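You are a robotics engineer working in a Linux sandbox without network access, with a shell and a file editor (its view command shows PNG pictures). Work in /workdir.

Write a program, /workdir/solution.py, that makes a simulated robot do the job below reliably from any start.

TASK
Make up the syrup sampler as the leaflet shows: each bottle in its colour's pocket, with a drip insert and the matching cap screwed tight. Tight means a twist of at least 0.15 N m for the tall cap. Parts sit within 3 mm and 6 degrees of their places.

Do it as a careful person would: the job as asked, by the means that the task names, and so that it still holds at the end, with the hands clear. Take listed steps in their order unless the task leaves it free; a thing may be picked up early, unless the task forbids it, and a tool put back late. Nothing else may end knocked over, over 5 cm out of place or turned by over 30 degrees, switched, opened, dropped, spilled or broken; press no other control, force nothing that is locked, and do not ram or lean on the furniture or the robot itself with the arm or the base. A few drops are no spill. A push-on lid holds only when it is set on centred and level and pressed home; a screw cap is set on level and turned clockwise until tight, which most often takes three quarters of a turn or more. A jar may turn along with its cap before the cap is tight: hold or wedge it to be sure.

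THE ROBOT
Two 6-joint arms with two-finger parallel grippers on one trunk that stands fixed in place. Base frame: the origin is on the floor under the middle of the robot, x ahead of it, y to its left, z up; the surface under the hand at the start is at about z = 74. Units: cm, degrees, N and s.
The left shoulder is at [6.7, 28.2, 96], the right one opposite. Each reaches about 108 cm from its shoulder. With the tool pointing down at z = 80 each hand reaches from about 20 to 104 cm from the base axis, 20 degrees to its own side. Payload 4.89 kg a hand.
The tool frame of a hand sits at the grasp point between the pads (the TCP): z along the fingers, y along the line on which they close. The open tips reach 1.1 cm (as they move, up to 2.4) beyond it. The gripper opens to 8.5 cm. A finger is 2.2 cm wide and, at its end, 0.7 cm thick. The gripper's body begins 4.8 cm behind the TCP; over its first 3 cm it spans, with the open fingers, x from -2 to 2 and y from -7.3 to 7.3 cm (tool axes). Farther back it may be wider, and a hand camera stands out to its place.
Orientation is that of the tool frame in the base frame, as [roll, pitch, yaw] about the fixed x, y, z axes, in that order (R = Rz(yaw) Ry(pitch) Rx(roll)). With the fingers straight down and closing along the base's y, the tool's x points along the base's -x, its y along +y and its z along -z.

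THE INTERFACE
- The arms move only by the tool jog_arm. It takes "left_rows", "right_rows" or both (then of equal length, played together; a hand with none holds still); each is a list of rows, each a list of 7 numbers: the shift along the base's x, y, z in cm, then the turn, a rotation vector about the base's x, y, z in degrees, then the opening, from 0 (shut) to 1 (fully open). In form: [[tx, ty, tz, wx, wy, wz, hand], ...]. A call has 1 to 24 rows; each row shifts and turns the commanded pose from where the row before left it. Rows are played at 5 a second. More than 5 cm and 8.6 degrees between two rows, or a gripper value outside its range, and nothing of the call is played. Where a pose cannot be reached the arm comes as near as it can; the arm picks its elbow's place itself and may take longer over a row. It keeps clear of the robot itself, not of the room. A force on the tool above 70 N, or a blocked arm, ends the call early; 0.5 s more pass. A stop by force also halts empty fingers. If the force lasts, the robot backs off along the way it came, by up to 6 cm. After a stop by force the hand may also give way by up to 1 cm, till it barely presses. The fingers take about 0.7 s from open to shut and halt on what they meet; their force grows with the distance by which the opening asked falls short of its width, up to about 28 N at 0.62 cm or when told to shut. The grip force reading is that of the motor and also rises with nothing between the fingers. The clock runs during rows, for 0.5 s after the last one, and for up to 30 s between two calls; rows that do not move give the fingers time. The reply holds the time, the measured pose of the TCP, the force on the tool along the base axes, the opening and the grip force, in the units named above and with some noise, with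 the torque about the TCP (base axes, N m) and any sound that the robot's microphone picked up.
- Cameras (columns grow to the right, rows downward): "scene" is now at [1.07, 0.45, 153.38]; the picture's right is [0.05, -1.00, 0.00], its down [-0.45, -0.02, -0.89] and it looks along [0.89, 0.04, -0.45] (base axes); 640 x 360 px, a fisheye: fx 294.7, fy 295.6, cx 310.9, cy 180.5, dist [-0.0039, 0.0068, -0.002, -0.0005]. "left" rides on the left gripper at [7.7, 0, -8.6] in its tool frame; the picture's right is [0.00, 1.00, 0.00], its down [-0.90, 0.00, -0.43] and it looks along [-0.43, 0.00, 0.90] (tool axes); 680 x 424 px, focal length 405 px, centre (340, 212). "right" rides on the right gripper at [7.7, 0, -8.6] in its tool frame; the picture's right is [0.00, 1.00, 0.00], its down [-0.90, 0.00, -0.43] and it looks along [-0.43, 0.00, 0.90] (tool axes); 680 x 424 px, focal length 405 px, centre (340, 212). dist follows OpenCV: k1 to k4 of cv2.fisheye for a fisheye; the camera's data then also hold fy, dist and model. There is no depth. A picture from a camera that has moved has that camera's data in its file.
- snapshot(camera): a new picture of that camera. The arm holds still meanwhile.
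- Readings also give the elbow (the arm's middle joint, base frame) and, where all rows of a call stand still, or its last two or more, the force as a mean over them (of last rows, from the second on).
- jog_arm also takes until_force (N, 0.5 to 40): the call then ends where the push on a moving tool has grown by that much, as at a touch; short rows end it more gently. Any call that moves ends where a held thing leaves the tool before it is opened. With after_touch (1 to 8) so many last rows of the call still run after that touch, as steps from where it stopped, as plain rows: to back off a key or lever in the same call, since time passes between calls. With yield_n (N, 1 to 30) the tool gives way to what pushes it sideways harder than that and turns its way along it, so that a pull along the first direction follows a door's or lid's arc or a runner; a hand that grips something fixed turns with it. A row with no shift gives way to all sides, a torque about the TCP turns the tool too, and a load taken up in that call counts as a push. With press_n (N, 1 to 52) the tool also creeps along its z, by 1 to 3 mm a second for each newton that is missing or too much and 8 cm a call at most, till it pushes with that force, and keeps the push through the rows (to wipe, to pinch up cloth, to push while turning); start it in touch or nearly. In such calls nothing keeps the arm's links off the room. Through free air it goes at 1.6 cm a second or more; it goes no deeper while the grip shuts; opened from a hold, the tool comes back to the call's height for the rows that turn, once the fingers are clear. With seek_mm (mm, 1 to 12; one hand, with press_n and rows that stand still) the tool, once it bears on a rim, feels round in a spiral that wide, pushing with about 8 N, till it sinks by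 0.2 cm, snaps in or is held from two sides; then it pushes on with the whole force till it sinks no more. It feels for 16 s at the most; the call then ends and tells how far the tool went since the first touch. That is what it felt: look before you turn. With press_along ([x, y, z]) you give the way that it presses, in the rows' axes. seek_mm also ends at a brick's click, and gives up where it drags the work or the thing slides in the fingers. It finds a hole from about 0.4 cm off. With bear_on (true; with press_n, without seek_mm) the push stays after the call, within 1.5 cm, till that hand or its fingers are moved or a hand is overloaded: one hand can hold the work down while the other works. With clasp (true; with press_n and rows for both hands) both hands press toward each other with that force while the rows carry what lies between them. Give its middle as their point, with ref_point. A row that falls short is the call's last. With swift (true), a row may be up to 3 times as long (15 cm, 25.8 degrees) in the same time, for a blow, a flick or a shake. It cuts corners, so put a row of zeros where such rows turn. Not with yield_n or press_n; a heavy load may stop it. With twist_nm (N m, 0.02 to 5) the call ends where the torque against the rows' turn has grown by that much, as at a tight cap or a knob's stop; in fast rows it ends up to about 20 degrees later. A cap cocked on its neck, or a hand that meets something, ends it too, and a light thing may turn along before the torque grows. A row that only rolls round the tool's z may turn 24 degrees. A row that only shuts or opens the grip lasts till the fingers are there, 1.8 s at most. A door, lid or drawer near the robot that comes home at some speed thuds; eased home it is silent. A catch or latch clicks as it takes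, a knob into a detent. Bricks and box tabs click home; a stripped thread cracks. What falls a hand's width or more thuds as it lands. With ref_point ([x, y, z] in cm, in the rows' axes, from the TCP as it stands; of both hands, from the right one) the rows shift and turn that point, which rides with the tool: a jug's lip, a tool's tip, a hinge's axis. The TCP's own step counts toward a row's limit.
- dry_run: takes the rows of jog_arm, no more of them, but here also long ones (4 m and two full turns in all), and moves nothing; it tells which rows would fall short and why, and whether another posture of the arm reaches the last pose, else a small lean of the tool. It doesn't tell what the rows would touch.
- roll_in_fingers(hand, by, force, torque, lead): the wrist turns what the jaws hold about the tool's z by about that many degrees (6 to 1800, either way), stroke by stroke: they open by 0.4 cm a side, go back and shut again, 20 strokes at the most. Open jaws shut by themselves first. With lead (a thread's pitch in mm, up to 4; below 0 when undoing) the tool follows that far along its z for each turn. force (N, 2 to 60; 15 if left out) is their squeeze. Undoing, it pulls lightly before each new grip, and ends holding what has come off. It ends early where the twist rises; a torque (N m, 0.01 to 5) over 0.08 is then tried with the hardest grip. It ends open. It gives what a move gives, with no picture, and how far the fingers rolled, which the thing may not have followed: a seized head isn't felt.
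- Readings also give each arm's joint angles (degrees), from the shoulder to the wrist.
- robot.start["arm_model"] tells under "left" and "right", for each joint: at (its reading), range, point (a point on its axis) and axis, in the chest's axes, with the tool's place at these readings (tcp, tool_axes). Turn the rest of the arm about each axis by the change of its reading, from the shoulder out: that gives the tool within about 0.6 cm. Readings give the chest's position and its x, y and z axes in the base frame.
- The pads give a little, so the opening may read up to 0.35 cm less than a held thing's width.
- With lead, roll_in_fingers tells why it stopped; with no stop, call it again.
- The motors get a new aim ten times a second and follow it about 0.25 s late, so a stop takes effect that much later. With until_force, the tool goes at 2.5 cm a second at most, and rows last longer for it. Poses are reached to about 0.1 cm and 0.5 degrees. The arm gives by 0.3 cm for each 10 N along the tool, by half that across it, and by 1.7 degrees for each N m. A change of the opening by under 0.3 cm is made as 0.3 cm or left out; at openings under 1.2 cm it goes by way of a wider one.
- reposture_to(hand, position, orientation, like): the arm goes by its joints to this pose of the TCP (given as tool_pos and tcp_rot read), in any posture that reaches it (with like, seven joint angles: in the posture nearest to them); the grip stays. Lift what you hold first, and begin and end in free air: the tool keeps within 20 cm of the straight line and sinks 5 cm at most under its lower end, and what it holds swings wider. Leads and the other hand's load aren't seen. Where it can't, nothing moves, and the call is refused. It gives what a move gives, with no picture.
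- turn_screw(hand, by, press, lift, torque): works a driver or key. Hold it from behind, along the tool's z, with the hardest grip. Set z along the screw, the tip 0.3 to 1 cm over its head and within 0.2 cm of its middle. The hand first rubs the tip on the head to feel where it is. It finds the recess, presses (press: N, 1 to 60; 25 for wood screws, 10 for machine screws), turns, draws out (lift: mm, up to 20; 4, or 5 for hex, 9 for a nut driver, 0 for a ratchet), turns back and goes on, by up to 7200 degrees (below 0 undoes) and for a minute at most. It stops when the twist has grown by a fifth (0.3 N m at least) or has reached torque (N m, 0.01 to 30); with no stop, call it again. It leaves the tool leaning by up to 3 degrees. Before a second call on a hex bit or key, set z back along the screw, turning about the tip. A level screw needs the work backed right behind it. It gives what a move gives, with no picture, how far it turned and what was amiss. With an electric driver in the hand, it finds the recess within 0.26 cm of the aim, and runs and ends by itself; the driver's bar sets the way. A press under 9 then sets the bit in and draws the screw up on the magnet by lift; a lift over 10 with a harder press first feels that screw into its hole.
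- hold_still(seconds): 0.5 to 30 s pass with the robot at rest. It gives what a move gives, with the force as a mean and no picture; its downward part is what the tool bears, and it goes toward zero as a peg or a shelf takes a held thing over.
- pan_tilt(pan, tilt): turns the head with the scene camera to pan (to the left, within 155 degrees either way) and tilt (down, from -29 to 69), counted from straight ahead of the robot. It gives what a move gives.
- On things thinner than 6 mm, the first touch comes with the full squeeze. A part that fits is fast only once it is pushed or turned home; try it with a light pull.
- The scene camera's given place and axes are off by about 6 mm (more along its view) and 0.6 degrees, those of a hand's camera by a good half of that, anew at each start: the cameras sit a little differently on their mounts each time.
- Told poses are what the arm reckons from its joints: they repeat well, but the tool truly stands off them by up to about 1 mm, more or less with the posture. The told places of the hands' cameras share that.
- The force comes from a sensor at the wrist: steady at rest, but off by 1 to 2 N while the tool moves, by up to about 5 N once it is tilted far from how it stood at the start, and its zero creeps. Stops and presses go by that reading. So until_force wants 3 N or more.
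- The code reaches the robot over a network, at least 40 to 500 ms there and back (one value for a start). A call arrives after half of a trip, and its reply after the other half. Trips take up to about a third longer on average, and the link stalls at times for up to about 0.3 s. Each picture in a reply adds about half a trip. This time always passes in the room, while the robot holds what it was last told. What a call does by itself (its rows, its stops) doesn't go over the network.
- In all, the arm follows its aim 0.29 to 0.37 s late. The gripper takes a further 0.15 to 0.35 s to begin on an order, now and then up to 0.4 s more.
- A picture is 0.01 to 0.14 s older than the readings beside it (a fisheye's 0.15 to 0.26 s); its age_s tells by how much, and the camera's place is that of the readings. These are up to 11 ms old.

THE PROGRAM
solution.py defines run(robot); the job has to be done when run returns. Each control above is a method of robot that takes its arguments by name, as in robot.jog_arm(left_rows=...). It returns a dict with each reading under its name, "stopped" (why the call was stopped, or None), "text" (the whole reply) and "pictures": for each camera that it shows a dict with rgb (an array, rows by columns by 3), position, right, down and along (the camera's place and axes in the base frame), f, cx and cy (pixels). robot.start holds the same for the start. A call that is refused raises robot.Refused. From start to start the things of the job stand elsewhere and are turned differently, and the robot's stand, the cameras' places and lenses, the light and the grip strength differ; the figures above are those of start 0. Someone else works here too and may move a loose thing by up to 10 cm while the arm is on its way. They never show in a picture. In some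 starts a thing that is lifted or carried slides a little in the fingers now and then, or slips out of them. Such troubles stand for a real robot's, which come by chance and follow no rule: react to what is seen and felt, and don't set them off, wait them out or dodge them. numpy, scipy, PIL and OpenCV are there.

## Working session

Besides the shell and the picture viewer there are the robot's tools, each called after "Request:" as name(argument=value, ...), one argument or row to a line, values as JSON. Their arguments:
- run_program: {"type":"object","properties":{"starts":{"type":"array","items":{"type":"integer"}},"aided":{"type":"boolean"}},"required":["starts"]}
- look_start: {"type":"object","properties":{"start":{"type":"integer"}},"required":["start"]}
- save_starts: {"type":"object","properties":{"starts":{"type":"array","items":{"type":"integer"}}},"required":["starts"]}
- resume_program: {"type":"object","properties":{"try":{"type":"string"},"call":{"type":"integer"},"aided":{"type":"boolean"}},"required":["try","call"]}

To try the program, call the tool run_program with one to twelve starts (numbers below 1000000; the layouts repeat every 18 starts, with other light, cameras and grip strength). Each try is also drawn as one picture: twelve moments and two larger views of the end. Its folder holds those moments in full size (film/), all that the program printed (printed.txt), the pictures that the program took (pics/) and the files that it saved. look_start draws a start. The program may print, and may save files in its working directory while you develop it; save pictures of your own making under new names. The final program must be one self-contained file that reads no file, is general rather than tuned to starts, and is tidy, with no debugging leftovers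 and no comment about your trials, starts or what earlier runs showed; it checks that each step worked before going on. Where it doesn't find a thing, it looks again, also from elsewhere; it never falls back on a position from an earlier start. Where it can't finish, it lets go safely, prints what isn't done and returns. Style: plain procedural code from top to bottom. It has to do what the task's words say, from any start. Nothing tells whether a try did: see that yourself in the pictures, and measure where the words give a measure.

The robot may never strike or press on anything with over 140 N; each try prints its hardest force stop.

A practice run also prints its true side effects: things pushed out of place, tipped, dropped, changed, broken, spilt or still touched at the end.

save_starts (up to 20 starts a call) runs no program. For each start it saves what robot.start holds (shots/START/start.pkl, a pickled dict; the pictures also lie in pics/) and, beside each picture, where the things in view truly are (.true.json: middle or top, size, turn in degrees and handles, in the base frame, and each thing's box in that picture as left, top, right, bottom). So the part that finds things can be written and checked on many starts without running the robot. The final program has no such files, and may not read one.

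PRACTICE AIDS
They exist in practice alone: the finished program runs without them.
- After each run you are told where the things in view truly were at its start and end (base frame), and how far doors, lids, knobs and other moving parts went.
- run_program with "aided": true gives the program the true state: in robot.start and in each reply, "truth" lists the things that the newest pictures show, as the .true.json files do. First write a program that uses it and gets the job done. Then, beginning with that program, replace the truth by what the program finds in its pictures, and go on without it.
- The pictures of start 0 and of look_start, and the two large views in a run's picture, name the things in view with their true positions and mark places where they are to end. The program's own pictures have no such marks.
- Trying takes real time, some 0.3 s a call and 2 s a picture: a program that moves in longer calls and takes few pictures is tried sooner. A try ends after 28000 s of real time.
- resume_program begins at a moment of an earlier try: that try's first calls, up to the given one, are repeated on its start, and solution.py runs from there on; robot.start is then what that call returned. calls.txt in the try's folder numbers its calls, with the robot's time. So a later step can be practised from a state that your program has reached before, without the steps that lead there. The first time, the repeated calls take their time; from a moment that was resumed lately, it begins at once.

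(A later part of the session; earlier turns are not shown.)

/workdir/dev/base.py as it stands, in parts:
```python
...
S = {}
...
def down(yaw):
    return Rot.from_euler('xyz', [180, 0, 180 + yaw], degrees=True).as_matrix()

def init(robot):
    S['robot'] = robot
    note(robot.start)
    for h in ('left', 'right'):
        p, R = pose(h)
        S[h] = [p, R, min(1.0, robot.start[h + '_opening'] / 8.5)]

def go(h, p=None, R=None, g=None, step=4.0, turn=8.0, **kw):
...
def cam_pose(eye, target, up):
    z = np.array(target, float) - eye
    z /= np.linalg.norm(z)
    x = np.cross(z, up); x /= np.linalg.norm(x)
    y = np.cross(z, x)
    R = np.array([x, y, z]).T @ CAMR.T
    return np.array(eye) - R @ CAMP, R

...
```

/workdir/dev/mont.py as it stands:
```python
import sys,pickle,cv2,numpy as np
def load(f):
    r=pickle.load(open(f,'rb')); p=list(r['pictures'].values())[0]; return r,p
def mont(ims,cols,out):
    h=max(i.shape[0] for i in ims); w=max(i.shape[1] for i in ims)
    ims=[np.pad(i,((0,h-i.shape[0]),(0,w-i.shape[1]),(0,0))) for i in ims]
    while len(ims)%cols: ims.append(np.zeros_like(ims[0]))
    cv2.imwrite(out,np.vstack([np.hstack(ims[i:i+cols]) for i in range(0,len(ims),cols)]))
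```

View /workdir/tmp/a.png

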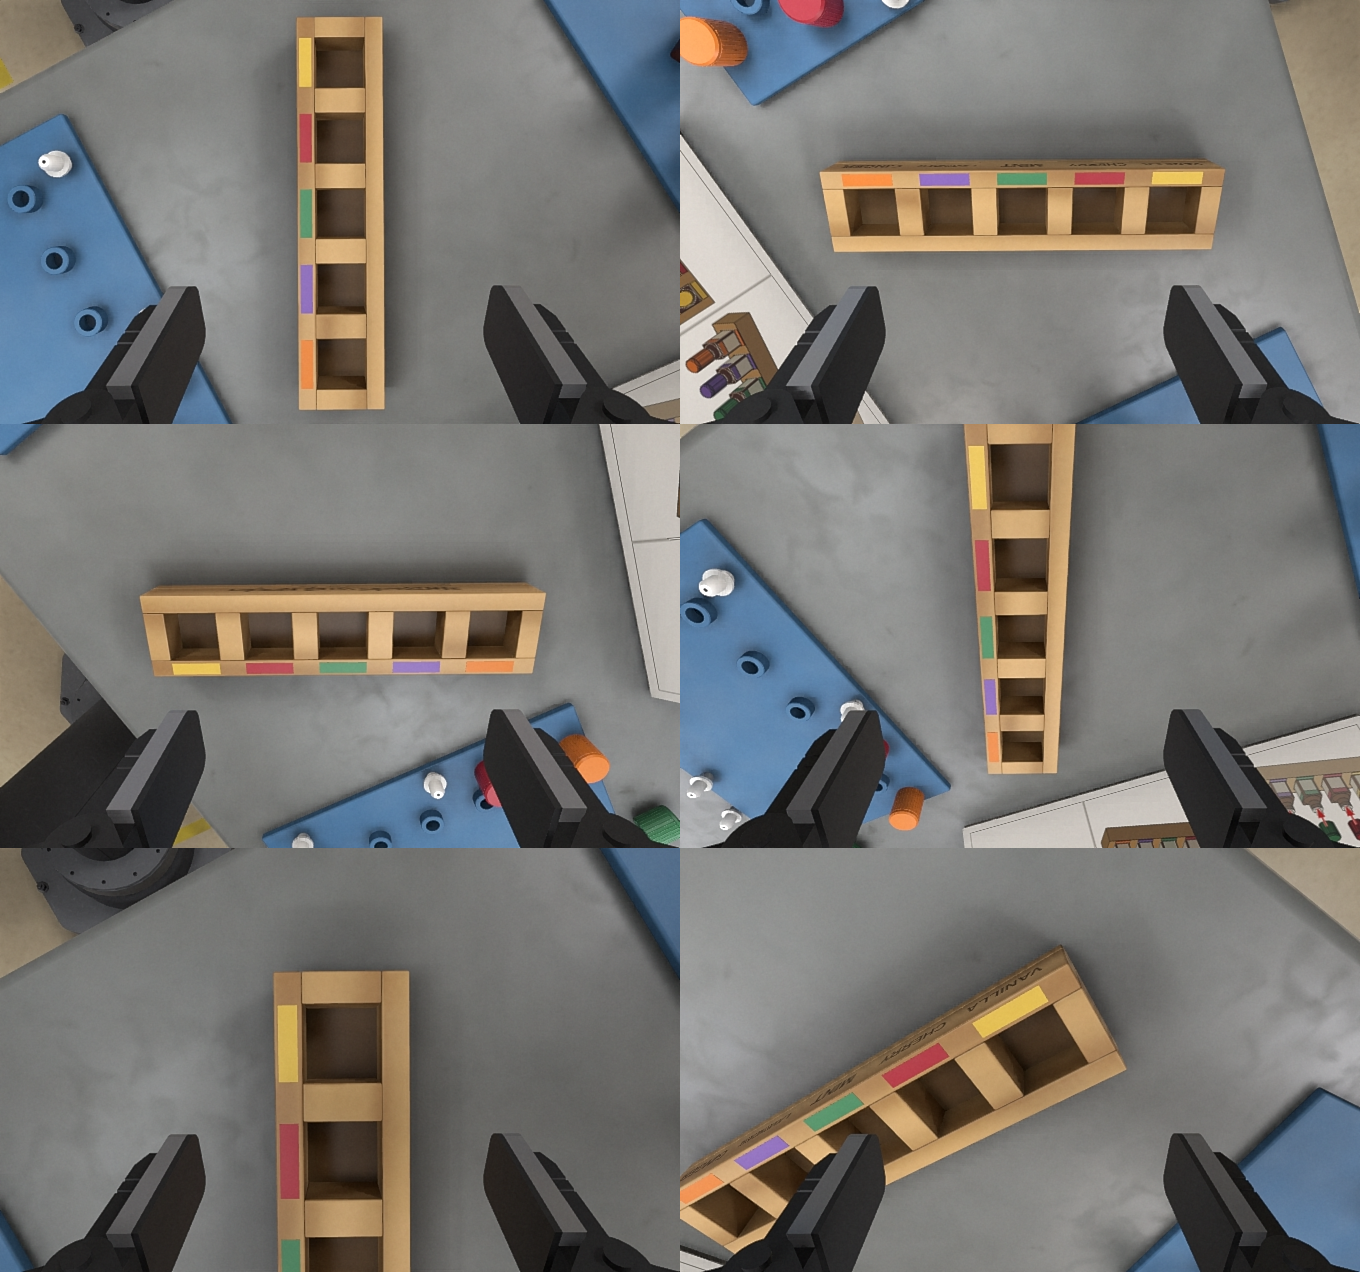

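View /workdir/tmp/b.png

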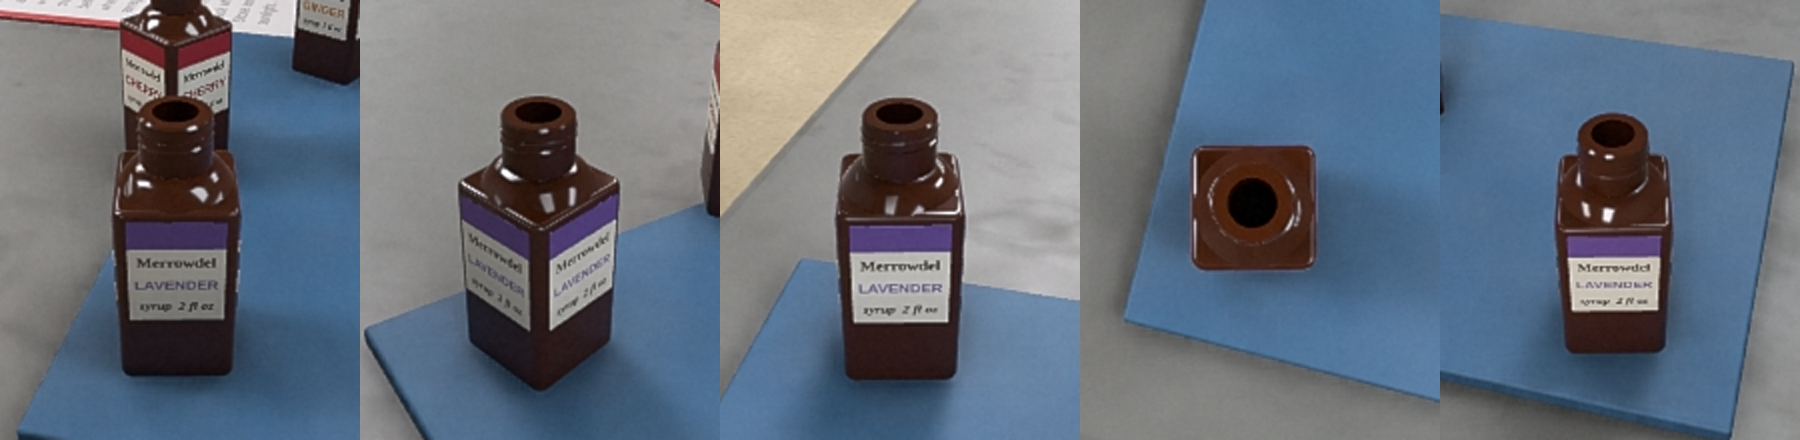

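View /workdir/tmp/c.png

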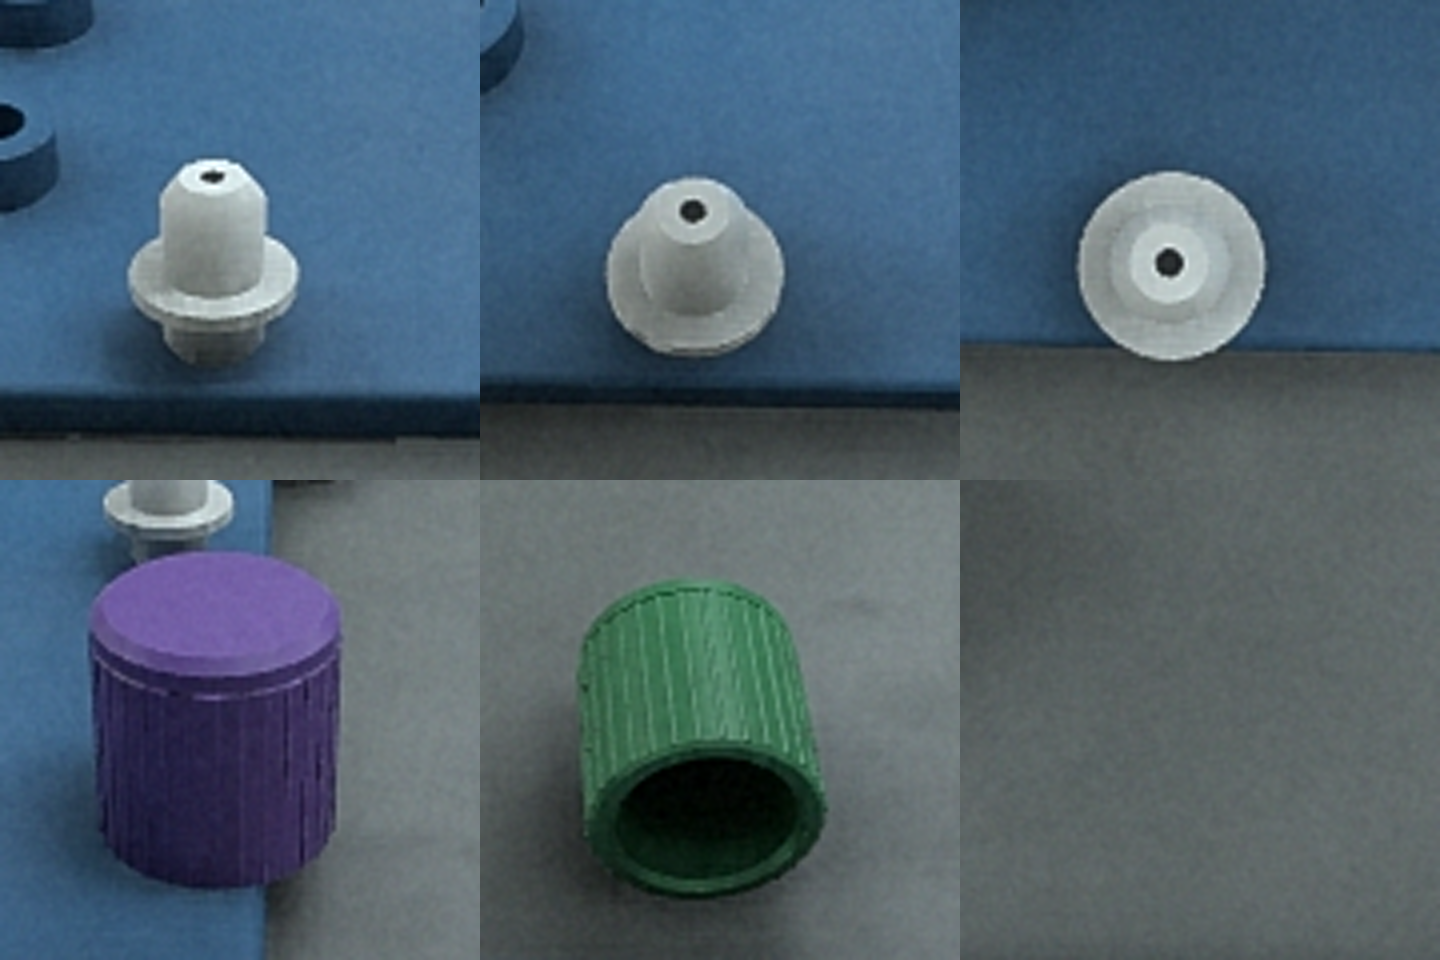

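```bash
cd /workdir; cat > dev/m1.py <<'EOF'
import sys; sys.path.insert(0,'dev')
from mont import *
from scipy.spatial.transform import Rotation as Rot
from scipy.optimize import least_squares
d='runs/003_start0/'
def cam(p): return np.array(p['position']),np.array([p['right'],p['down'],p['along']]).T
obs=[]
for i in range(6):
    r,p=load(d+f'cad{i}.pkl'); c,M=cam(p)
    R=Rot.from_euler('xyz',r['left_tcp_rot'],degrees=True).as_matrix(); t=np.array(r['left_tool_pos'])
    print((R.T@(c-t)).round(3),(R.T@M[:,2]).round(4),p['age_s'])
    hsv=cv2.cvtColor(cv2.GaussianBlur(p['rgb'],(0,0),0.7),cv2.COLOR_RGB2HSV_FULL).astype(float); H=hsv[...,0]*360/256; Sa=hsv[...,1]/255; V=hsv[...,2]
    for k,(h,dh,s) in enumerate([(46,5,.5),(352,14,.45),(140,40,.3),(265,35,.25),(25,5,.6)]):
        m=((np.abs((H-h+180)%360-180)<dh)&(Sa>s)&(V>110)).astype(np.uint8)
        n,l,st,ce=cv2.connectedComponentsWithStats(m)
        a=np.radians(-29); X=np.array([72,13.7,77.4])+(k-2)*5.6*np.array([np.cos(a),np.sin(a),0])-2.55*np.array([-np.sin(a),np.cos(a),0])
        q=M.T@(X-c); u=q[:2]/q[2]*p['f']+[340,212]
        b=[j for j in range(1,n) if st[j,4]>150 and np.linalg.norm(ce[j]-u)<25]
        if b and 30<u[1]<400 and u[0]>45: obs.append((c,M,k,ce[b[0]],i)); 
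def res(x):
    o=[]
    for c,M,k,u,i in obs:
        a=x[8]; X=np.array([x[6],x[7],77.4])+(k-2)*x[9]*np.array([np.cos(a),np.sin(a),0])
        M2=M@Rot.from_rotvec(x[3:6]).as_matrix(); q=M2.T@(X-c-M@x[:3]); o+=list(q[:2]/q[2]*404.8+[339.5,211.5]-u)
    return np.array(o)
s=least_squares(res,[0,0,0,0,0,0,70.8,11.5,np.radians(-29),5.6],loss='soft_l1',f_scale=.5); x=s.x
print(x[:3],np.degrees(x[3:6]),x[6:8],np.degrees(x[8]),x[9]); print(res(x).round(1))
np.save('tmp/cal0L.npy',x)
ims=[]
for i in (0,4):
    r,p=load(d+f'cad{i}.pkl'); c,M=cam(p); M2=M@Rot.from_rotvec(x[3:6]).as_matrix(); c=c+M@x[:3]
    a=x[8]; uu,vv=np.meshgrid(np.arange(-15,-1,.01),np.arange(6.2,-1.2,-.01))
    X=np.array([x[6],x[7],77.4])+uu[...,None]*np.array([np.cos(a),np.sin(a),0])+vv[...,None]*np.array([-np.sin(a),np.cos(a),0])
    q=(X-c)@M2; u=(q[...,:2]/q[...,2:]*404.8+[339.5,211.5]).astype(np.float32)
    im=cv2.remap(p['rgb'][...,::-1].copy(),u[...,0],u[...,1],cv2.INTER_CUBIC)
    for g in range(-15,0): cv2.line(im,((g+15)*100,0),((g+15)*100,15),(0,0,255)); cv2.putText(im,str(g),((g+15)*100+2,28),0,.5,(0,0,255))
    for g in range(-1,7): cv2.line(im,(0,620-g*100),(15,620-g*100),(0,0,255)); cv2.putText(im,str(g),(17,624-g*100),0,.5,(0,0,255))
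    ims.append(im)
mont(ims[1:],1,'tmp/a.png')
EOF
python3 dev/m1.py
```

```text
Traceback (most recent call last):
  File "/workdir/dev/m1.py", line 10, in <module>
    R=Rot.from_euler('xyz',r['left_tcp_rot'],degrees=True).as_matrix(); t=np.array(r['left_tool_pos'])
                           ~^^^^^^^^^^^^^^^^
KeyError: 'left_tcp_rot'
```

View /workdir/tmp/a.png

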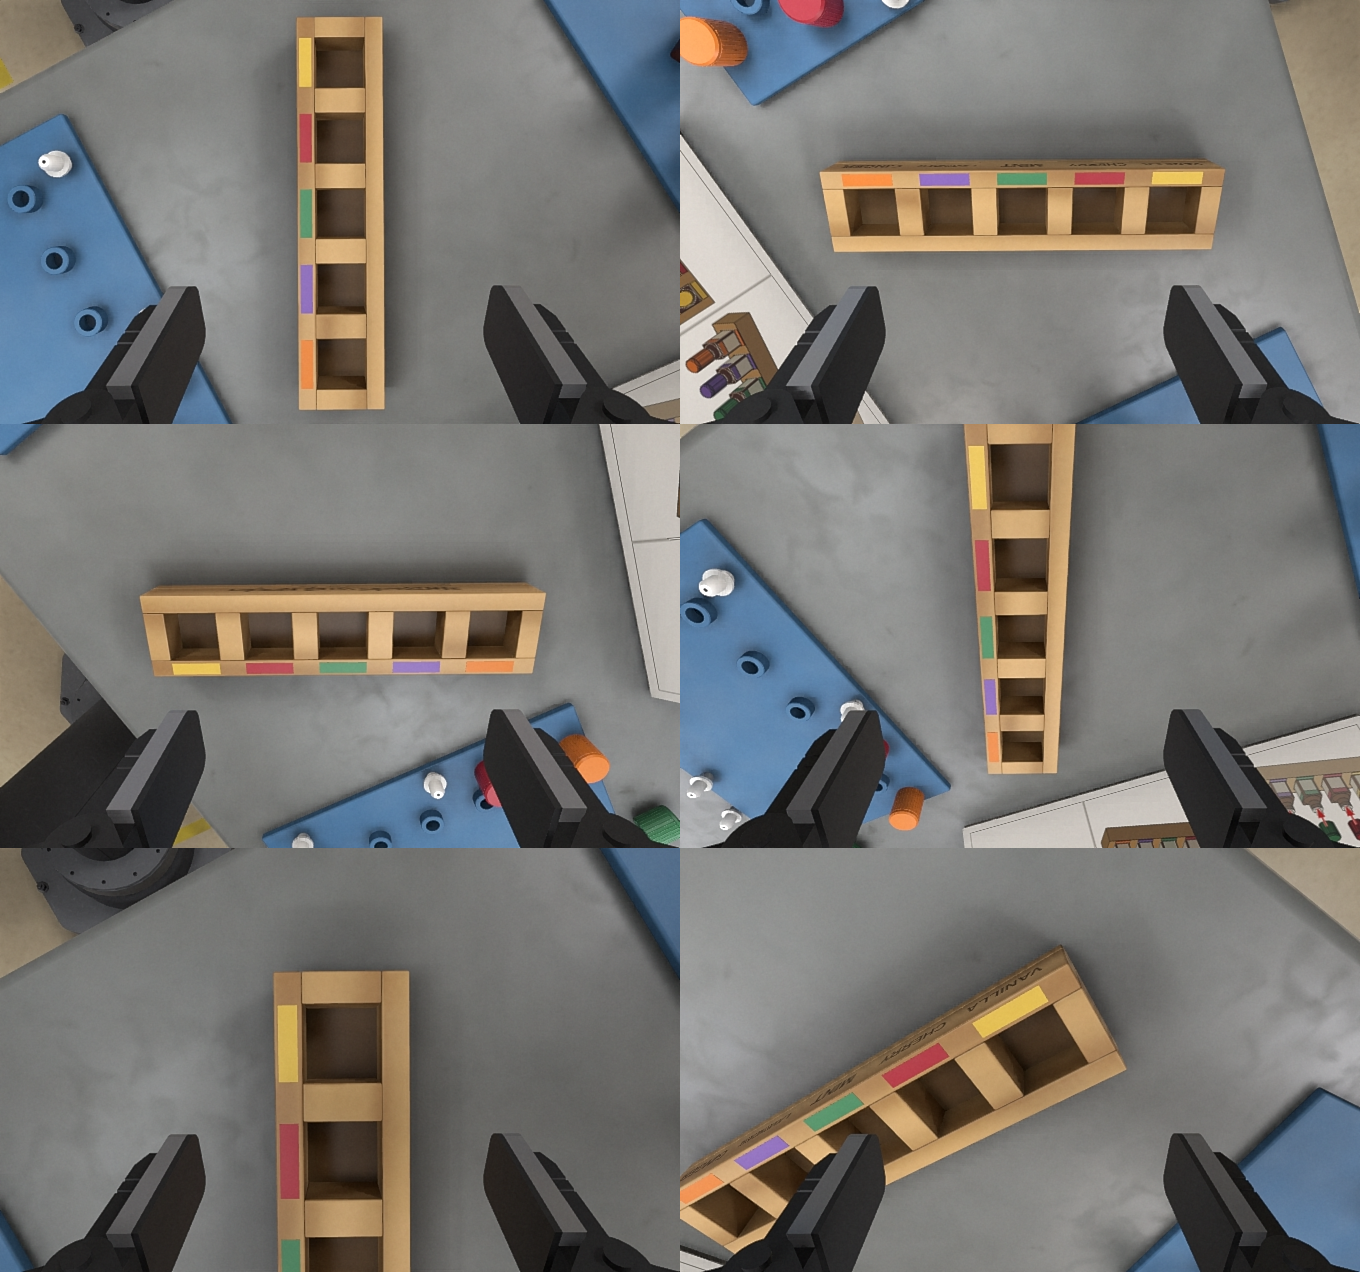

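```bash
cd /workdir; sed -i "/R=Rot.from_euler('xyz',r\['left_tcp_rot'\]/d; s/    print((R.T@(c-t)).round(3).*/    print(list(r.keys()),r['text'],p['age_s'])/" dev/m1.py; python3 dev/m1.py
```

```text
['stopped', 'text', 'taken', 'truth', 'pictures'] taken 0.028
['stopped', 'text', 'taken', 'truth', 'pictures'] taken 0.03
['stopped', 'text', 'taken', 'truth', 'pictures'] taken 0.016
['stopped', 'text', 'taken', 'truth', 'pictures'] taken 0.026
['stopped', 'text', 'taken', 'truth', 'pictures'] taken 0.037
['stopped', 'text', 'taken', 'truth', 'pictures'] taken 0.024
[-0.28001463 -0.32897176 -0.14504814] [-0.34585537  0.27244979 -0.02732668] [70.74640045 11.31673317] -28.44211405501347 5.6219813929182525
[-0.1 -0.1  0.3 -0.  -0.1  0.1  0.3 -0.2 -0.  -0.3  0.2 -0.4  0.4 -0.3
  0.4 -0.2  0.1 -0.  -0.2  0.1 -0.  -0.2  0.4 -0.4 -0.2 -0.   0.  -0.5
 -1.5 -0.   0.1  1.3  0.2  1.   0.   0.7 -0.1  0.5 -0.1  0.2 -0.5 -0.2
 -0.2 -0.2  0.3  0.1  0.1  0.2 -0.2  0.1 -0.3  0.1]
```

View /workdir/tmp/a.png

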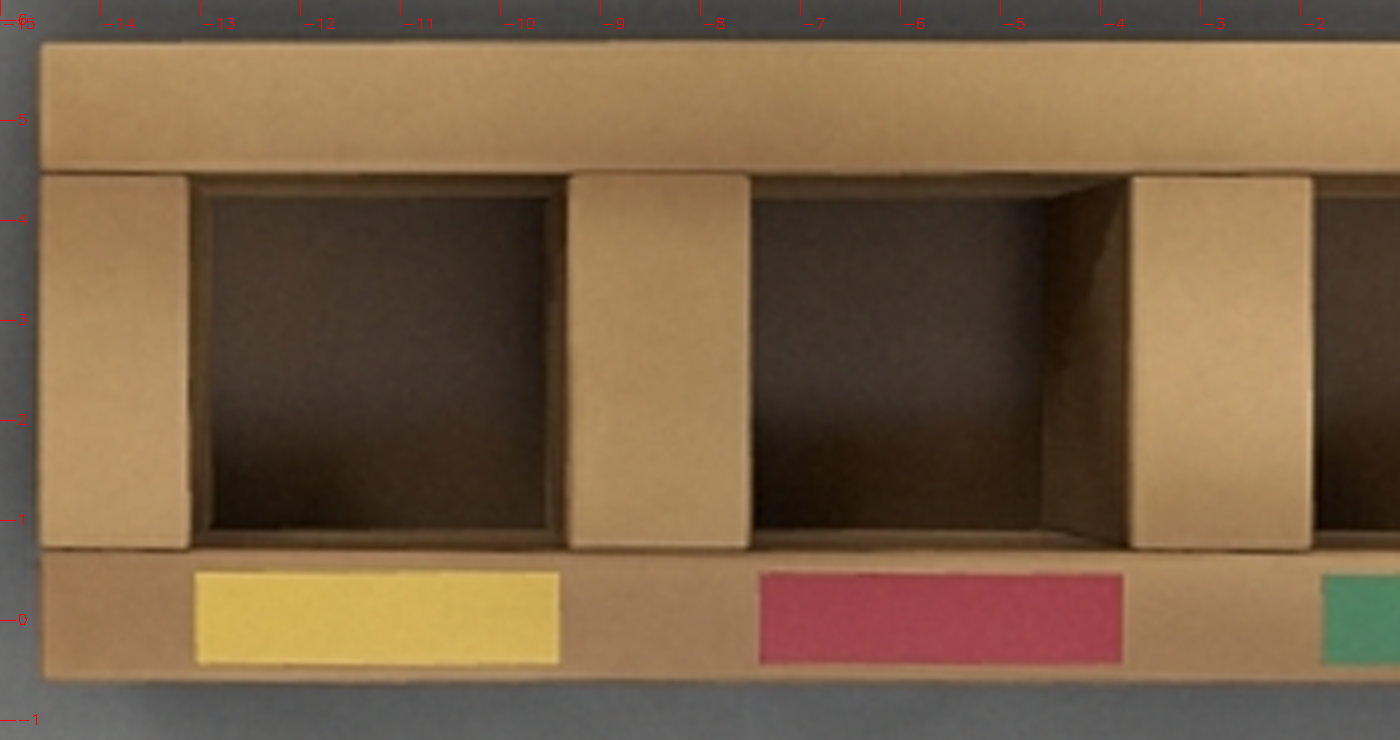

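```bash
cd /workdir; cat > dev/k1.py <<'EOF'
import pickle,numpy as np
from scipy.spatial.transform import Rotation as Rot
np.set_printoptions(precision=3,suppress=True,linewidth=150)
for s in (0,5):
  d=pickle.load(open(f'shots/{s}/start.pkl','rb'))
  for h in ('left','right'):
    m=d['arm_model'][h]; P=np.array(m['point']); A=np.array(m['axis'])
    n=A[1]; u=np.cross(n,[0,0,1]); 
    print(h,m['at'],'phi',np.degrees(np.arctan2(u[1],u[0])))
    print(np.array([(P-P[0])@u,(P-P[0])@n,P[:,2]]).round(2), (np.array(m['tcp'])-P[0])@np.array([u,n,[0,0,1]]).T)
    print(np.hypot((P[3]-P[1])@u,P[3,2]),np.hypot((P[4]-P[3])@u,P[4,2]-P[3,2]))
EOF
python3 dev/k1.py
cat dev/base.py > solution.py; cat >> solution.py <<'EOF'

def look(h, target, dist, az, el, name, g=None):
    d = np.array([np.cos(np.radians(el)) * np.cos(np.radians(az)), np.cos(np.radians(el)) * np.sin(np.radians(az)), -np.sin(np.radians(el))])
    eye = np.array(target) - dist * d
    up = -np.array([np.sin(np.radians(el)) * np.cos(np.radians(az)), np.sin(np.radians(el)) * np.sin(np.radians(az)), np.cos(np.radians(el))])
    p, R = cam_pose(eye, target, up)
    r = go(h, p, R, g)
    go(h)
    print(name, p.round(1), [l for l in r['text'].split('\n') if 'reach' in l])
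    snap(h, name)

def show(r, h, tag=''):
    print(tag, r['time_s'], r[h + '_tool_pos'], r[h + '_tcp_rot'], 'F', r[h + '_ft_force'], 'T', r[h + '_wrist_torque'], 'o', r[h + '_opening'], r[h + '_finger_force'], 'stop', r['stopped'],
          [l for l in r['text'].split('\n') if not l.startswith(('left_', 'right_', 'chest', 'head', 'time_s', 'left joints allow', 'right joints allow'))])

def snap(h, name=None):
    r = S['robot'].snapshot(camera=h)
    if name:
        pickle.dump({**S['r'], **r}, open(name + '.pkl', 'wb'))
    return r

def run(robot):
    init(robot)
    go('right', [55, -30, 105])
    for i, (tg, dist, az, el) in enumerate([([66, 16, 77.4], 26, -29, 90), ([69, 13.7, 77.4], 26, 61, 70), ([69, 13.7, 77.4], 26, 110, 60),([66, 13.7, 77.4], 26, -90, 80), ([66, 15, 77.4], 24, 20, 50)]):
        go('left', [55, 50, 108])
        look('right', tg, dist, az, el, f'cad{i}')
    go('right', [55, -30, 105], down(0))
    go('left', [55, 15, 105], down(0))
    look('right', [55, 15, 112], 32, 90, 0, 'g0')
    go('left', None, down(90)); go('left'); snap('right', 'g1')
    look('right', [55, 15, 106], 20, 90, 0, 'g2')
    for g in (0.65, 0.42, 0.3, 0.14, 0):
        r = go('left', g=g); r = go('left'); show(r, 'left', f'g {g}'); snap('right', f'g3_{g}'); snap('left', f'g4_{g}')
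    go('left', None, down(0), g=0.35); go('left'); snap('right', 'g5')
    go('right', [55, -30, 105], down(0))
    # move the caddy
    go('left', [72, 13.7, 90], down(-28.5), g=1)
    go('left', [72, 13.7, 77.2])
    r = go('left', g=0); show(r, 'left', 'caddy grip')
    r = go('left', [72, 13.7, 80]); r = go('left'); show(r, 'left', 'lifted')
    go('left', [58, 15, 80], down(-90))
    r = go('left', [58, 15, 76.8], step=0.5, until_force=5); show(r, 'left', 'down')
    r = go('left', g=1); show(r, 'left', 'open')
    go('left', [58, 15, 100])
    go('left'); snap('left', 'end')
EOF
```

```text
left [-3.12, 5.04, 0.01, 95.76, 100.74, 89.95, -3.08] phi 3.124210881116376
[[  0.    -0.    -0.     3.73  42.23  42.24  52.23]
 [  0.   -13.8  -13.8   -0.7   -0.7  -13.4  -13.41]
 [  0.     0.     0.    42.34  34.99  34.99  24.99]] [ 52.215 -13.426  10.78 ]
42.503915916889646 39.20196705397097
right [18.73, 24.67, 0.0, 78.87, 103.51, 89.98, 18.75] phi 18.730294616587035
[[ 0.    0.    0.   17.73 55.85 55.85 65.84]
 [ 0.   13.8  13.8   0.7   0.69 13.39 13.41]
 [ 0.    0.    0.   38.62 29.44 29.44 19.44]] [65.83 13.41  5.23]
42.49638906532602 39.20370604604887
left [3.46, 14.66, 0.01, 80.62, 95.21, 90.02, 3.42] phi -3.4569646175237154
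[[  0.     0.     0.    10.76  49.79  49.79  59.78]
 [  0.   -13.8  -13.8   -0.7   -0.7  -13.4  -13.4 ]
 [  0.     0.     0.    41.12  37.51  37.51  27.5 ]] [ 59.767 -13.391  13.29 ]
42.50457488909164 39.19816453747456
right [-4.09, 13.76, 0.0, 95.47, 109.31, 89.98, -4.14] phi -4.0884741601695085
[[ 0.   -0.   -0.   10.12 47.12 47.13 57.14]
 [ 0.   13.8  13.8   0.7   0.7  13.4  13.41]
 [ 0.    0.    0.   41.28 28.36 28.36 18.38]] [57.162 13.41   4.17 ]
42.50229390878798 39.196520935994414
```

Request:
run_program(
  starts=[0],
  aided=true,
)

```text
start 0: the program ran to its end; ended at 75 s after 67 calls; force stops 0; side effects: none; picture: runs/004_start0/film.png
truly, at the start (base frame, cm): sampler caddy middle [72.0, 13.7, 75.7], turned -29.0 degrees; square vanilla bottle middle [74.5, 45.2, 79.1], turned 28.0 degrees; drip insert middle [71.9, -22.7, 76.0], turned -152.0 degrees; square cherry bottle middle [72.5, 58.6, 79.1], turned 58.0 degrees; drip insert middle [72.1, -3.4, 76.0], turned -118.0 degrees; square mint bottle middle [82.6, 42.6, 79.1], turned -59.0 degrees; drip insert middle [77.4, -25.3, 75.2], turned 72.0 degrees; square lavender bottle middle [60.8, 54.8, 79.1], turned 18.0 degrees; drip insert middle [57.9, -3.8, 76.0], turned 27.0 degrees; square ginger bottle middle [84.0, 53.2, 79.1], turned 69.0 degrees; drip insert middle [54.8, -11.1, 76.0], turned -50.0 degrees; tall cap middle [80.7, -19.6, 76.3], turned -70.0 degrees; tall cap middle [77.0, -5.4, 76.3], turned 133.0 degrees; tall cap middle [88.8, -18.9, 75.4], turned 96.0 degrees; tall cap middle [64.7, -23.6, 76.3], turned -168.0 degrees; tall cap middle [84.5, -6.7, 76.3], turned -35.0 degrees
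truly, at the end (base frame, cm): sampler caddy middle [58.0, 14.9, 75.7], turned -90.0 degrees; square vanilla bottle middle [74.5, 45.2, 79.1], turned 28.0 degrees; square cherry bottle middle [72.5, 58.6, 79.1], turned 58.0 degrees; drip insert middle [72.1, -3.4, 76.0], turned -118.0 degrees; square mint bottle middle [82.6, 42.6, 79.1], turned -59.0 degrees; square lavender bottle middle [60.8, 54.8, 79.1], turned 18.0 degrees; drip insert middle [57.9, -3.8, 76.0], turned 27.0 degrees; square ginger bottle middle [84.0, 53.2, 79.1], turned 69.0 degrees; drip insert middle [54.8, -11.1, 76.0], turned -50.0 degrees; tall cap middle [80.7, -19.6, 76.3], turned -70.0 degrees; tall cap middle [77.0, -5.4, 76.3], turned 133.0 degrees; tall cap middle [88.8, -18.9, 75.4], turned 96.0 degrees; tall cap middle [64.7, -23.6, 76.3], turned -168.0 degrees; tall cap middle [84.5, -6.7, 76.3], turned -35.0 degrees; cap board middle [69.8, -13.3, 74.9], turned -91.0 degrees; bottle board middle [72.3, 48.3, 74.4], turned -86.0 degrees
cad0 [68.9 14.4 92.3] []
cad1 [68.  11.9 92.5] []
cad2 [70.6  9.3 92. ] []
cad3 [66.  13.1 92.7] ['right hand out of reach, approached as far as the arm can: row 13 (row 13: joint 6 at its end (1 is at the shoulder); short by 0.0 cm and 3.0 degrees)']
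cad4 [60.5 13.  89.4] ['right hand out of reach, approached as far as the arm can: row 1 (row 1: joint 6 at its end (1 is at the shoulder); short by 0.4 cm and 7.0 degrees)']
g0 [ 55.   -5.9 115.3] ['right hand out of reach, approached as far as the arm can: row 1 (row 1: joint 6 at its end (1 is at the shoulder); short by 1.5 cm and 7.0 degrees)']
g2 [ 55.    6.1 109.3] ['right hand out of reach, approached as far as the arm can: row 2 (row 2: the arm would meet the other arm; short by 0.6 cm and 0.0 degrees)']
g 0.65 41.3 [54.97, 14.98, 105.1] [179.9, 0.0, -89.9] F [0.1, 0.2, 0.2] T [-0.04, 0.02, -0.01] o 5.5 0.1 stop None []
g 0.42 43.7 [54.97, 14.99, 105.1] [179.9, 0.0, -89.9] F [0.4, 0.0, 0.1] T [-0.02, 0.06, -0.01] o 3.52 0.1 stop None []
g 0.3 46.1 [54.97, 14.99, 105.1] [179.9, 0.0, -89.9] F [0.1, 0.0, 0.2] T [-0.01, 0.02, -0.01] o 2.53 0.1 stop None []
g 0.14 48.5 [54.97, 14.99, 105.1] [179.9, 0.0, -89.9] F [0.3, 0.2, 0.1] T [-0.04, 0.04, -0.01] o 1.25 0.2 stop None []
g 0 50.9 [54.96, 14.99, 105.1] [179.9, 0.0, -89.9] F [0.5, 0.3, 0.3] T [-0.05, 0.05, -0.01] o 0.0 20.7 stop None []
caddy grip 64.2 [71.93, 13.71, 77.24] [179.9, 0.0, 151.6] F [0.0, -0.6, 0.4] T [0.08, 0.06, 0.01] o 6.4 28.5 stop None []
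lifted 66.0 [71.97, 13.71, 80.04] [179.9, 0.0, 151.5] F [0.3, 0.4, -2.9] T [-0.07, 0.05, 0.0] o 6.4 27.7 stop None []
STOP stopped in row 7 (left hand): the force on the tool changed by as much as was asked; the commanded pose now lies on the row's line, as far along as the tool got
down 70.6 [58.01, 14.94, 77.23] [-179.8, 0.0, 90.3] F [0.1, -0.1, -2.6] T [-0.01, 0.0, 0.01] o 6.4 27.4 stop stopped in row 7 (left hand): the force on the tool changed by as much as was asked; the commanded pose now lies on the row's line, as far along as the tool got ["stopped in row 7 (left hand): the force on the tool changed by as much as was asked; the commanded pose now lies on the row's line, as far along as the tool got"]
open 71.9 [58.02, 14.94, 77.24] [-179.8, 0.1, 90.3] F [0.0, -0.1, 0.5] T [0.0, 0.0, 0.0] o 8.51 0.0 stop None []
```

```bash
cd /workdir; python3 - <<'EOF'
import sys; sys.path.insert(0,'dev')
from mont import *
d='runs/004_start0/'
mont([load(d+f'{n}.pkl')[1]['rgb'][...,::-1] for n in ['g0','g1','g3_0.42','g5']],2,'tmp/a.png')
EOF
```

```text
(no output)
```

View /workdir/tmp/a.png

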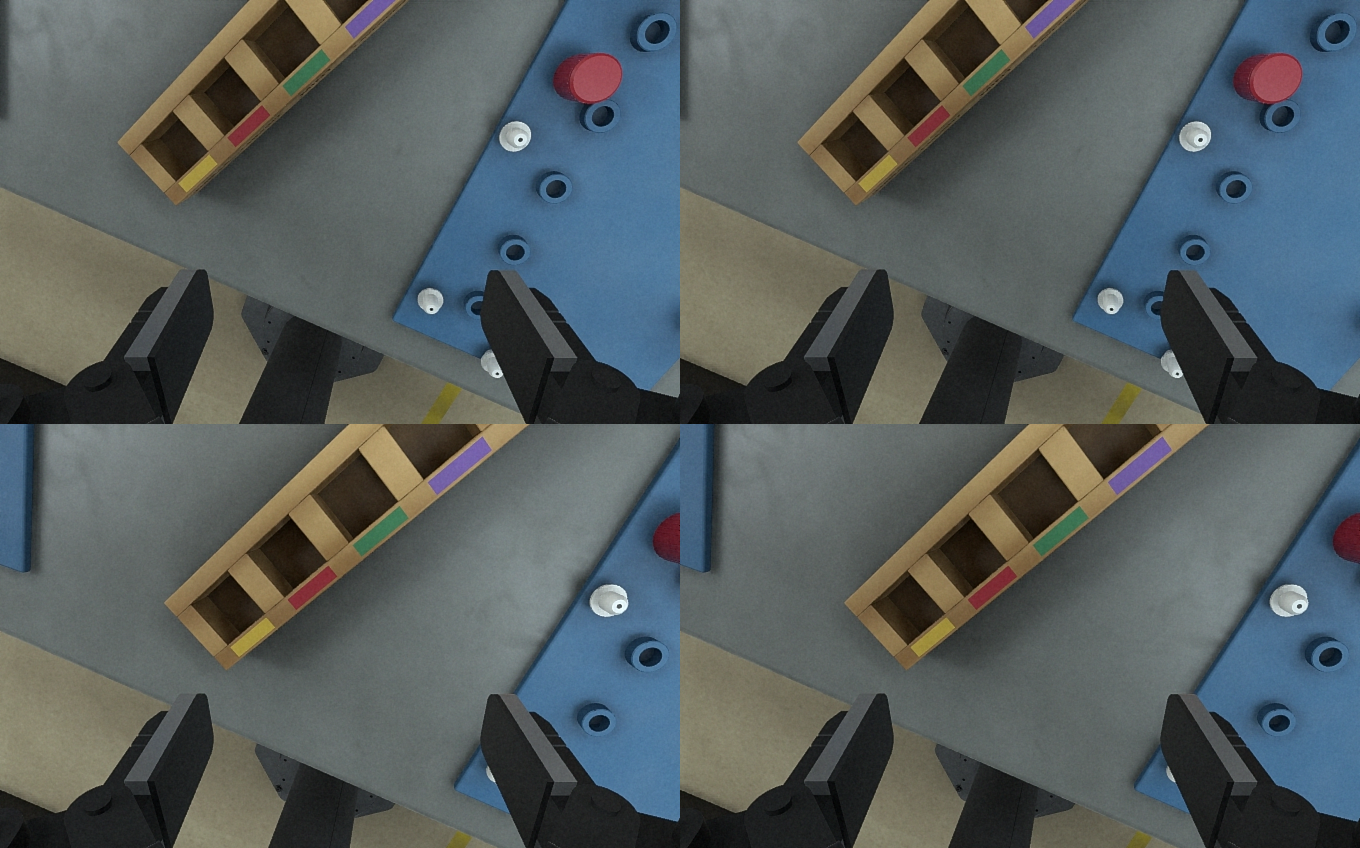

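```bash
cd /workdir; cat > dev/base.py <<'EOF'
import numpy as np, cv2, time, pickle
from scipy.spatial.transform import Rotation as Rot

S = {}
UP = np.array([0.0, 0.0, 1.0])
CAMP = np.array([7.7, 0, -8.6])
CAMR = np.array([[0, 1, 0], [-0.9033, 0, -0.4291], [-0.4291, 0, 0.9033]]).T
SIDE = {'left': 1, 'right': -1}

def unit(v):
    return v / np.linalg.norm(v)

def pose(h):
    r = S['r']
    return np.array(r[h + '_tool_pos'], float), Rot.from_euler('xyz', r[h + '_tcp_rot'], degrees=True).as_matrix()

def down(yaw):
    return Rot.from_euler('xyz', [180, 0, 180 + yaw], degrees=True).as_matrix()

def arm(h, p, z):
    s = SIDE[h]
    base = np.array([6, 42.0 * s, 96])
    w = p - 24.2 * z - base
    phi = np.arctan2(w[1], w[0]) + np.arcsin(13.4 * s / np.hypot(w[0], w[1]))
    u, n = np.array([np.cos(phi), np.sin(phi), 0]), np.array([-np.sin(phi), np.cos(phi), 0])
    a = unit(np.cross(z, n))
    r, hh = (w - 10 * a) @ u, (w - 10 * a)[2]
    d = np.hypot(r, hh)
    return u, n, a, d

def roll(h, p, R):
    u, n, a, d = arm(h, p, R[:, 2])
    return np.degrees(np.arctan2(np.cross(-a, R[:, 0]) @ R[:, 2], -a @ R[:, 0]))

def frame(h, p, z, rl):
    u, n, a, d = arm(h, p, z)
    x = Rot.from_rotvec(z * rl, degrees=True).apply(-a)
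    return np.array([x, np.cross(z, x), z]).T

def call(name, **kw):
    r = getattr(S['robot'], name)(**kw)
    if 'left_tool_pos' in r:
        S['r'] = r
    return r

def init(robot):
    S['robot'] = robot
    S['r'] = robot.start
    S['g'] = {h: min(1.0, robot.start[h + '_opening'] / 8.5) if robot.start[h + '_finger_force'] < 10 else 0 for h in SIDE}

def go(h, p=None, R=None, g=None, step=4.0, turn=8.0, rest=0, **kw):
    p0, R0 = pose(h)
    p = p0 if p is None else np.array(p, float)
    R = R0 if R is None else R
    if g is not None:
        S['g'][h] = g
    r0, r1 = roll(h, p0, R0), roll(h, p, R)
    ang = np.degrees(np.arccos(np.clip(R0[:, 2] @ R[:, 2], -1, 1)))
    n = int(max(1, np.ceil(np.linalg.norm(p - p0) / step), np.ceil(np.hypot(ang, r1 - r0) / turn)))
    while True:
        rows, pa, Ra = [], p0, R0
        for t in np.arange(1, n + 1) / n:
            pb = p0 + t * (p - p0)
            Rb = frame(h, pb, unit(R0[:, 2] + t * (R[:, 2] - R0[:, 2])), r0 + t * (r1 - r0))
            rows.append([*map(float, pb - pa), *map(float, Rot.from_matrix(Rb @ Ra.T).as_rotvec(degrees=True)), float(S['g'][h])])
            pa, Ra = pb, Rb
        if max(np.linalg.norm(r[3:6]) for r in rows) < 8.5:
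            break
        n += 1
    rows += [[0.0] * 6 + [float(S['g'][h])]] * rest
    for i in range(0, len(rows), 24):
        r = call('jog_arm', **{h + '_rows': rows[i:i + 24]}, **kw)
        if 'reach' in r['text']:
            print('REACH', [l for l in r['text'].split('\n') if 'reach' in l])
        if r['stopped']:
            break
    return r

def cam_pose(eye, target, up):
    z = unit(np.array(target, float) - eye)
    x = unit(np.cross(z, up))
    R = np.array([x, np.cross(z, x), z]).T @ CAMR.T
    return np.array(eye) - R @ CAMP, R

def look(h, target, dist, az, el, name, g=None):
    az, el = np.radians([az, el])
    d = np.array([np.cos(el) * np.cos(az), np.cos(el) * np.sin(az), -np.sin(el)])
    up = -np.array([np.sin(el) * np.cos(az), np.sin(el) * np.sin(az), np.cos(el)])
    p, R = cam_pose(np.array(target) - dist * d, target, up)
    go(h, p, R, g, rest=2)
    snap(h, name)

def show(r, h, tag=''):
    print(tag, r['time_s'], r[h + '_tool_pos'], r[h + '_tcp_rot'], 'F', r[h + '_ft_force'], 'T', r[h + '_wrist_torque'], 'o', r[h + '_opening'], r[h + '_finger_force'],
          [l[:200] for l in r['text'].split('\n') if not l.startswith(('left_', 'right_', 'chest', 'head', 'time_s', 'left joints allow', 'right joints allow'))])

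def snap(h, name=None):
    r = call('snapshot', camera=h)
    if name:
        pickle.dump({**S['r'], **r}, open(name + '.pkl', 'wb'))
    return r
EOF
cat dev/base.py > solution.py; cat >> solution.py <<'EOF'

def run(robot):
    init(robot)
    go('left', [55, 50, 108])
    for i, (tg, dist, az, el) in enumerate([([66, 16, 77.4], 26, -29, 90), ([69, 13.7, 77.4], 26, 61, 70), ([69, 13.7, 77.4], 26, 110, 60),([66, 13.7, 77.4], 26, -90, 80), ([66, 15, 77.4], 24, 20, 50)]):
        look('right', tg, dist, az, el, f'cad{i}')
        print(roll('right', *pose('right')), S['r']['right_joint angles'])
    go('right', [55, -30, 105], down(0))
    go('left', [55, 15, 105], down(0))
    look('right', [55, 15, 114], 36, 90, 0, 'g0')
    go('left', None, down(90), rest=2); snap('right', 'g1')
    print(roll('left', *pose('left')), S['r']['left_joint angles'])
    look('right', [55, 15, 105], 23, 90, 0, 'g2')
    for g in (0.65, 0.42, 0.3, 0.14, 0):
        r = go('left', g=g, rest=4); show(r, 'left', f'g {g}'); snap('right', f'g3_{g}'); snap('left', f'g4_{g}')
    go('right', pose('right')[0] + [0, -4, 0])
    go('left', None, down(0), g=0.35, rest=2); snap('right', 'g5')
    go('right', [55, -30, 105], down(0))
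    tgt = np.array([60, 20, 100.0])
    for k in range(4):
        r = go('left', tgt, down(-40), g=1); show(r, 'left', 'settle')
    for k in range(4):
        r = go('left', tgt + [0.05 * k, 0, 0], down(-40)); show(r, 'left', 'step')
EOF
```

```text
(no output)
```

Request:
run_program(
  starts=[0],
)

```text
start 0: the program ran to its end; ended at 66 s after 47 calls; force stops 0; side effects: none; picture: runs/005_start0/film.png
truly, at the start (base frame, cm): sampler caddy middle [72.0, 13.7, 75.7], turned -29.0 degrees; square vanilla bottle middle [74.5, 45.2, 79.1], turned 28.0 degrees; drip insert middle [71.9, -22.7, 76.0], turned -152.0 degrees; square cherry bottle middle [72.5, 58.6, 79.1], turned 58.0 degrees; drip insert middle [72.1, -3.4, 76.0], turned -118.0 degrees; square mint bottle middle [82.6, 42.6, 79.1], turned -59.0 degrees; drip insert middle [77.4, -25.3, 75.2], turned 72.0 degrees; square lavender bottle middle [60.8, 54.8, 79.1], turned 18.0 degrees; drip insert middle [57.9, -3.8, 76.0], turned 27.0 degrees; square ginger bottle middle [84.0, 53.2, 79.1], turned 69.0 degrees; drip insert middle [54.8, -11.1, 76.0], turned -50.0 degrees; tall cap middle [80.7, -19.6, 76.3], turned -70.0 degrees; tall cap middle [77.0, -5.4, 76.3], turned 133.0 degrees; tall cap middle [88.8, -18.9, 75.4], turned 96.0 degrees; tall cap middle [64.7, -23.6, 76.3], turned -168.0 degrees; tall cap middle [84.5, -6.7, 76.3], turned -35.0 degrees
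truly, at the end (base frame, cm): sampler caddy middle [72.0, 13.7, 75.7], turned -29.0 degrees; square vanilla bottle middle [74.5, 45.2, 79.1], turned 28.0 degrees; drip insert middle [71.9, -22.7, 76.0], turned -152.0 degrees; square cherry bottle middle [72.5, 58.6, 79.1], turned 58.0 degrees; drip insert middle [72.1, -3.4, 76.0], turned -118.0 degrees; square mint bottle middle [82.6, 42.6, 79.1], turned -59.0 degrees; drip insert middle [77.4, -25.3, 75.2], turned 72.0 degrees; square lavender bottle middle [60.8, 54.8, 79.1], turned 18.0 degrees; drip insert middle [57.9, -3.8, 76.0], turned 27.0 degrees; square ginger bottle middle [84.0, 53.2, 79.1], turned 69.0 degrees; drip insert middle [54.8, -11.1, 76.0], turned -50.0 degrees; tall cap middle [80.7, -19.6, 76.3], turned -70.0 degrees; tall cap middle [77.0, -5.4, 76.3], turned 133.0 degrees; tall cap middle [88.8, -18.9, 75.4], turned 96.0 degrees; tall cap middle [64.7, -23.6, 76.3], turned -168.0 degrees; tall cap middle [84.5, -6.7, 76.3], turned -35.0 degrees
53.25455250965092 [26.8, 65.4, 0.0, 20.1, 70.6, 69.2, 53.2]
-28.754042238059935 [32.4, 53.5, 0.0, 42.1, 91.1, 92.5, -28.7]
-81.93566116925771 [27.9, 49.7, 0.0, 51.3, 101.6, 85.8, -81.9]
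119.47152401369239 [29.0, 42.8, 0.0, 65.7, 116.1, 76.4, 119.4]
16.28969886074512 [36.6, 38.6, 0.0, 79.8, 132.4, 94.1, 16.3]
-105.1385374115559 [15.1, 8.3, 0.0, 94.7, 103.0, 90.1, 105.1]
g 0.65 39.4 [55.05, 15.02, 105.07] [-179.9, 0.1, -90.0] F [0.2, 0.0, 0.1] T [0.0, 0.02, 0.01] o 5.5 0.0 []
g 0.42 41.8 [55.05, 15.02, 105.07] [-179.9, 0.1, -90.0] F [0.0, -0.1, 0.0] T [0.01, -0.01, 0.0] o 3.52 0.0 []
g 0.3 44.1 [55.04, 15.02, 105.06] [-179.9, 0.1, -90.0] F [0.2, -0.1, 0.0] T [0.03, 0.02, 0.0] o 2.53 0.0 []
g 0.14 46.4 [55.05, 15.02, 105.06] [-179.9, 0.1, -90.0] F [0.3, 0.0, 0.0] T [0.0, 0.04, 0.0] o 1.25 0.0 []
g 0 48.8 [55.04, 15.02, 105.06] [-179.9, 0.1, -90.0] F [-0.2, 0.0, 0.1] T [0.0, -0.03, 0.0] o 0.0 21.1 []
settle 59.9 [59.96, 20.04, 100.0] [179.6, -0.1, 139.9] F [-0.1, -0.2, -0.2] T [0.03, -0.03, 0.0] o 8.51 0.0 []
settle 60.7 [60.12, 19.95, 99.98] [-179.7, -0.1, 140.0] F [0.1, -0.2, 0.6] T [0.03, -0.01, 0.0] o 8.51 0.1 []
settle 61.6 [59.92, 20.08, 100.04] [180.0, 0.2, 140.5] F [0.2, 0.1, 0.2] T [-0.03, 0.02, 0.0] o 8.51 0.0 []
settle 62.5 [60.03, 19.94, 100.03] [179.9, 0.3, 140.0] F [-0.2, 0.1, 0.2] T [-0.03, -0.03, 0.0] o 8.51 0.0 []
step 63.4 [59.99, 20.01, 99.95] [179.9, -0.4, 140.0] F [0.1, 0.0, 0.4] T [-0.01, 0.02, 0.0] o 8.51 0.0 []
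step 64.3 [60.07, 20.04, 99.97] [-179.7, -0.1, 140.0] F [0.2, 0.0, 0.4] T [-0.01, 0.0, -0.01] o 8.51 0.1 []
step 65.2 [60.06, 19.93, 100.04] [179.9, 0.2, 140.0] F [0.1, 0.1, 0.1] T [-0.02, 0.01, 0.0] o 8.51 0.0 []
step 66.1 [60.15, 20.01, 100.02] [179.9, 0.3, 140.0] F [0.1, -0.2, 0.1] T [0.03, 0.01, 0.01] o 8.51 0.1 []
```

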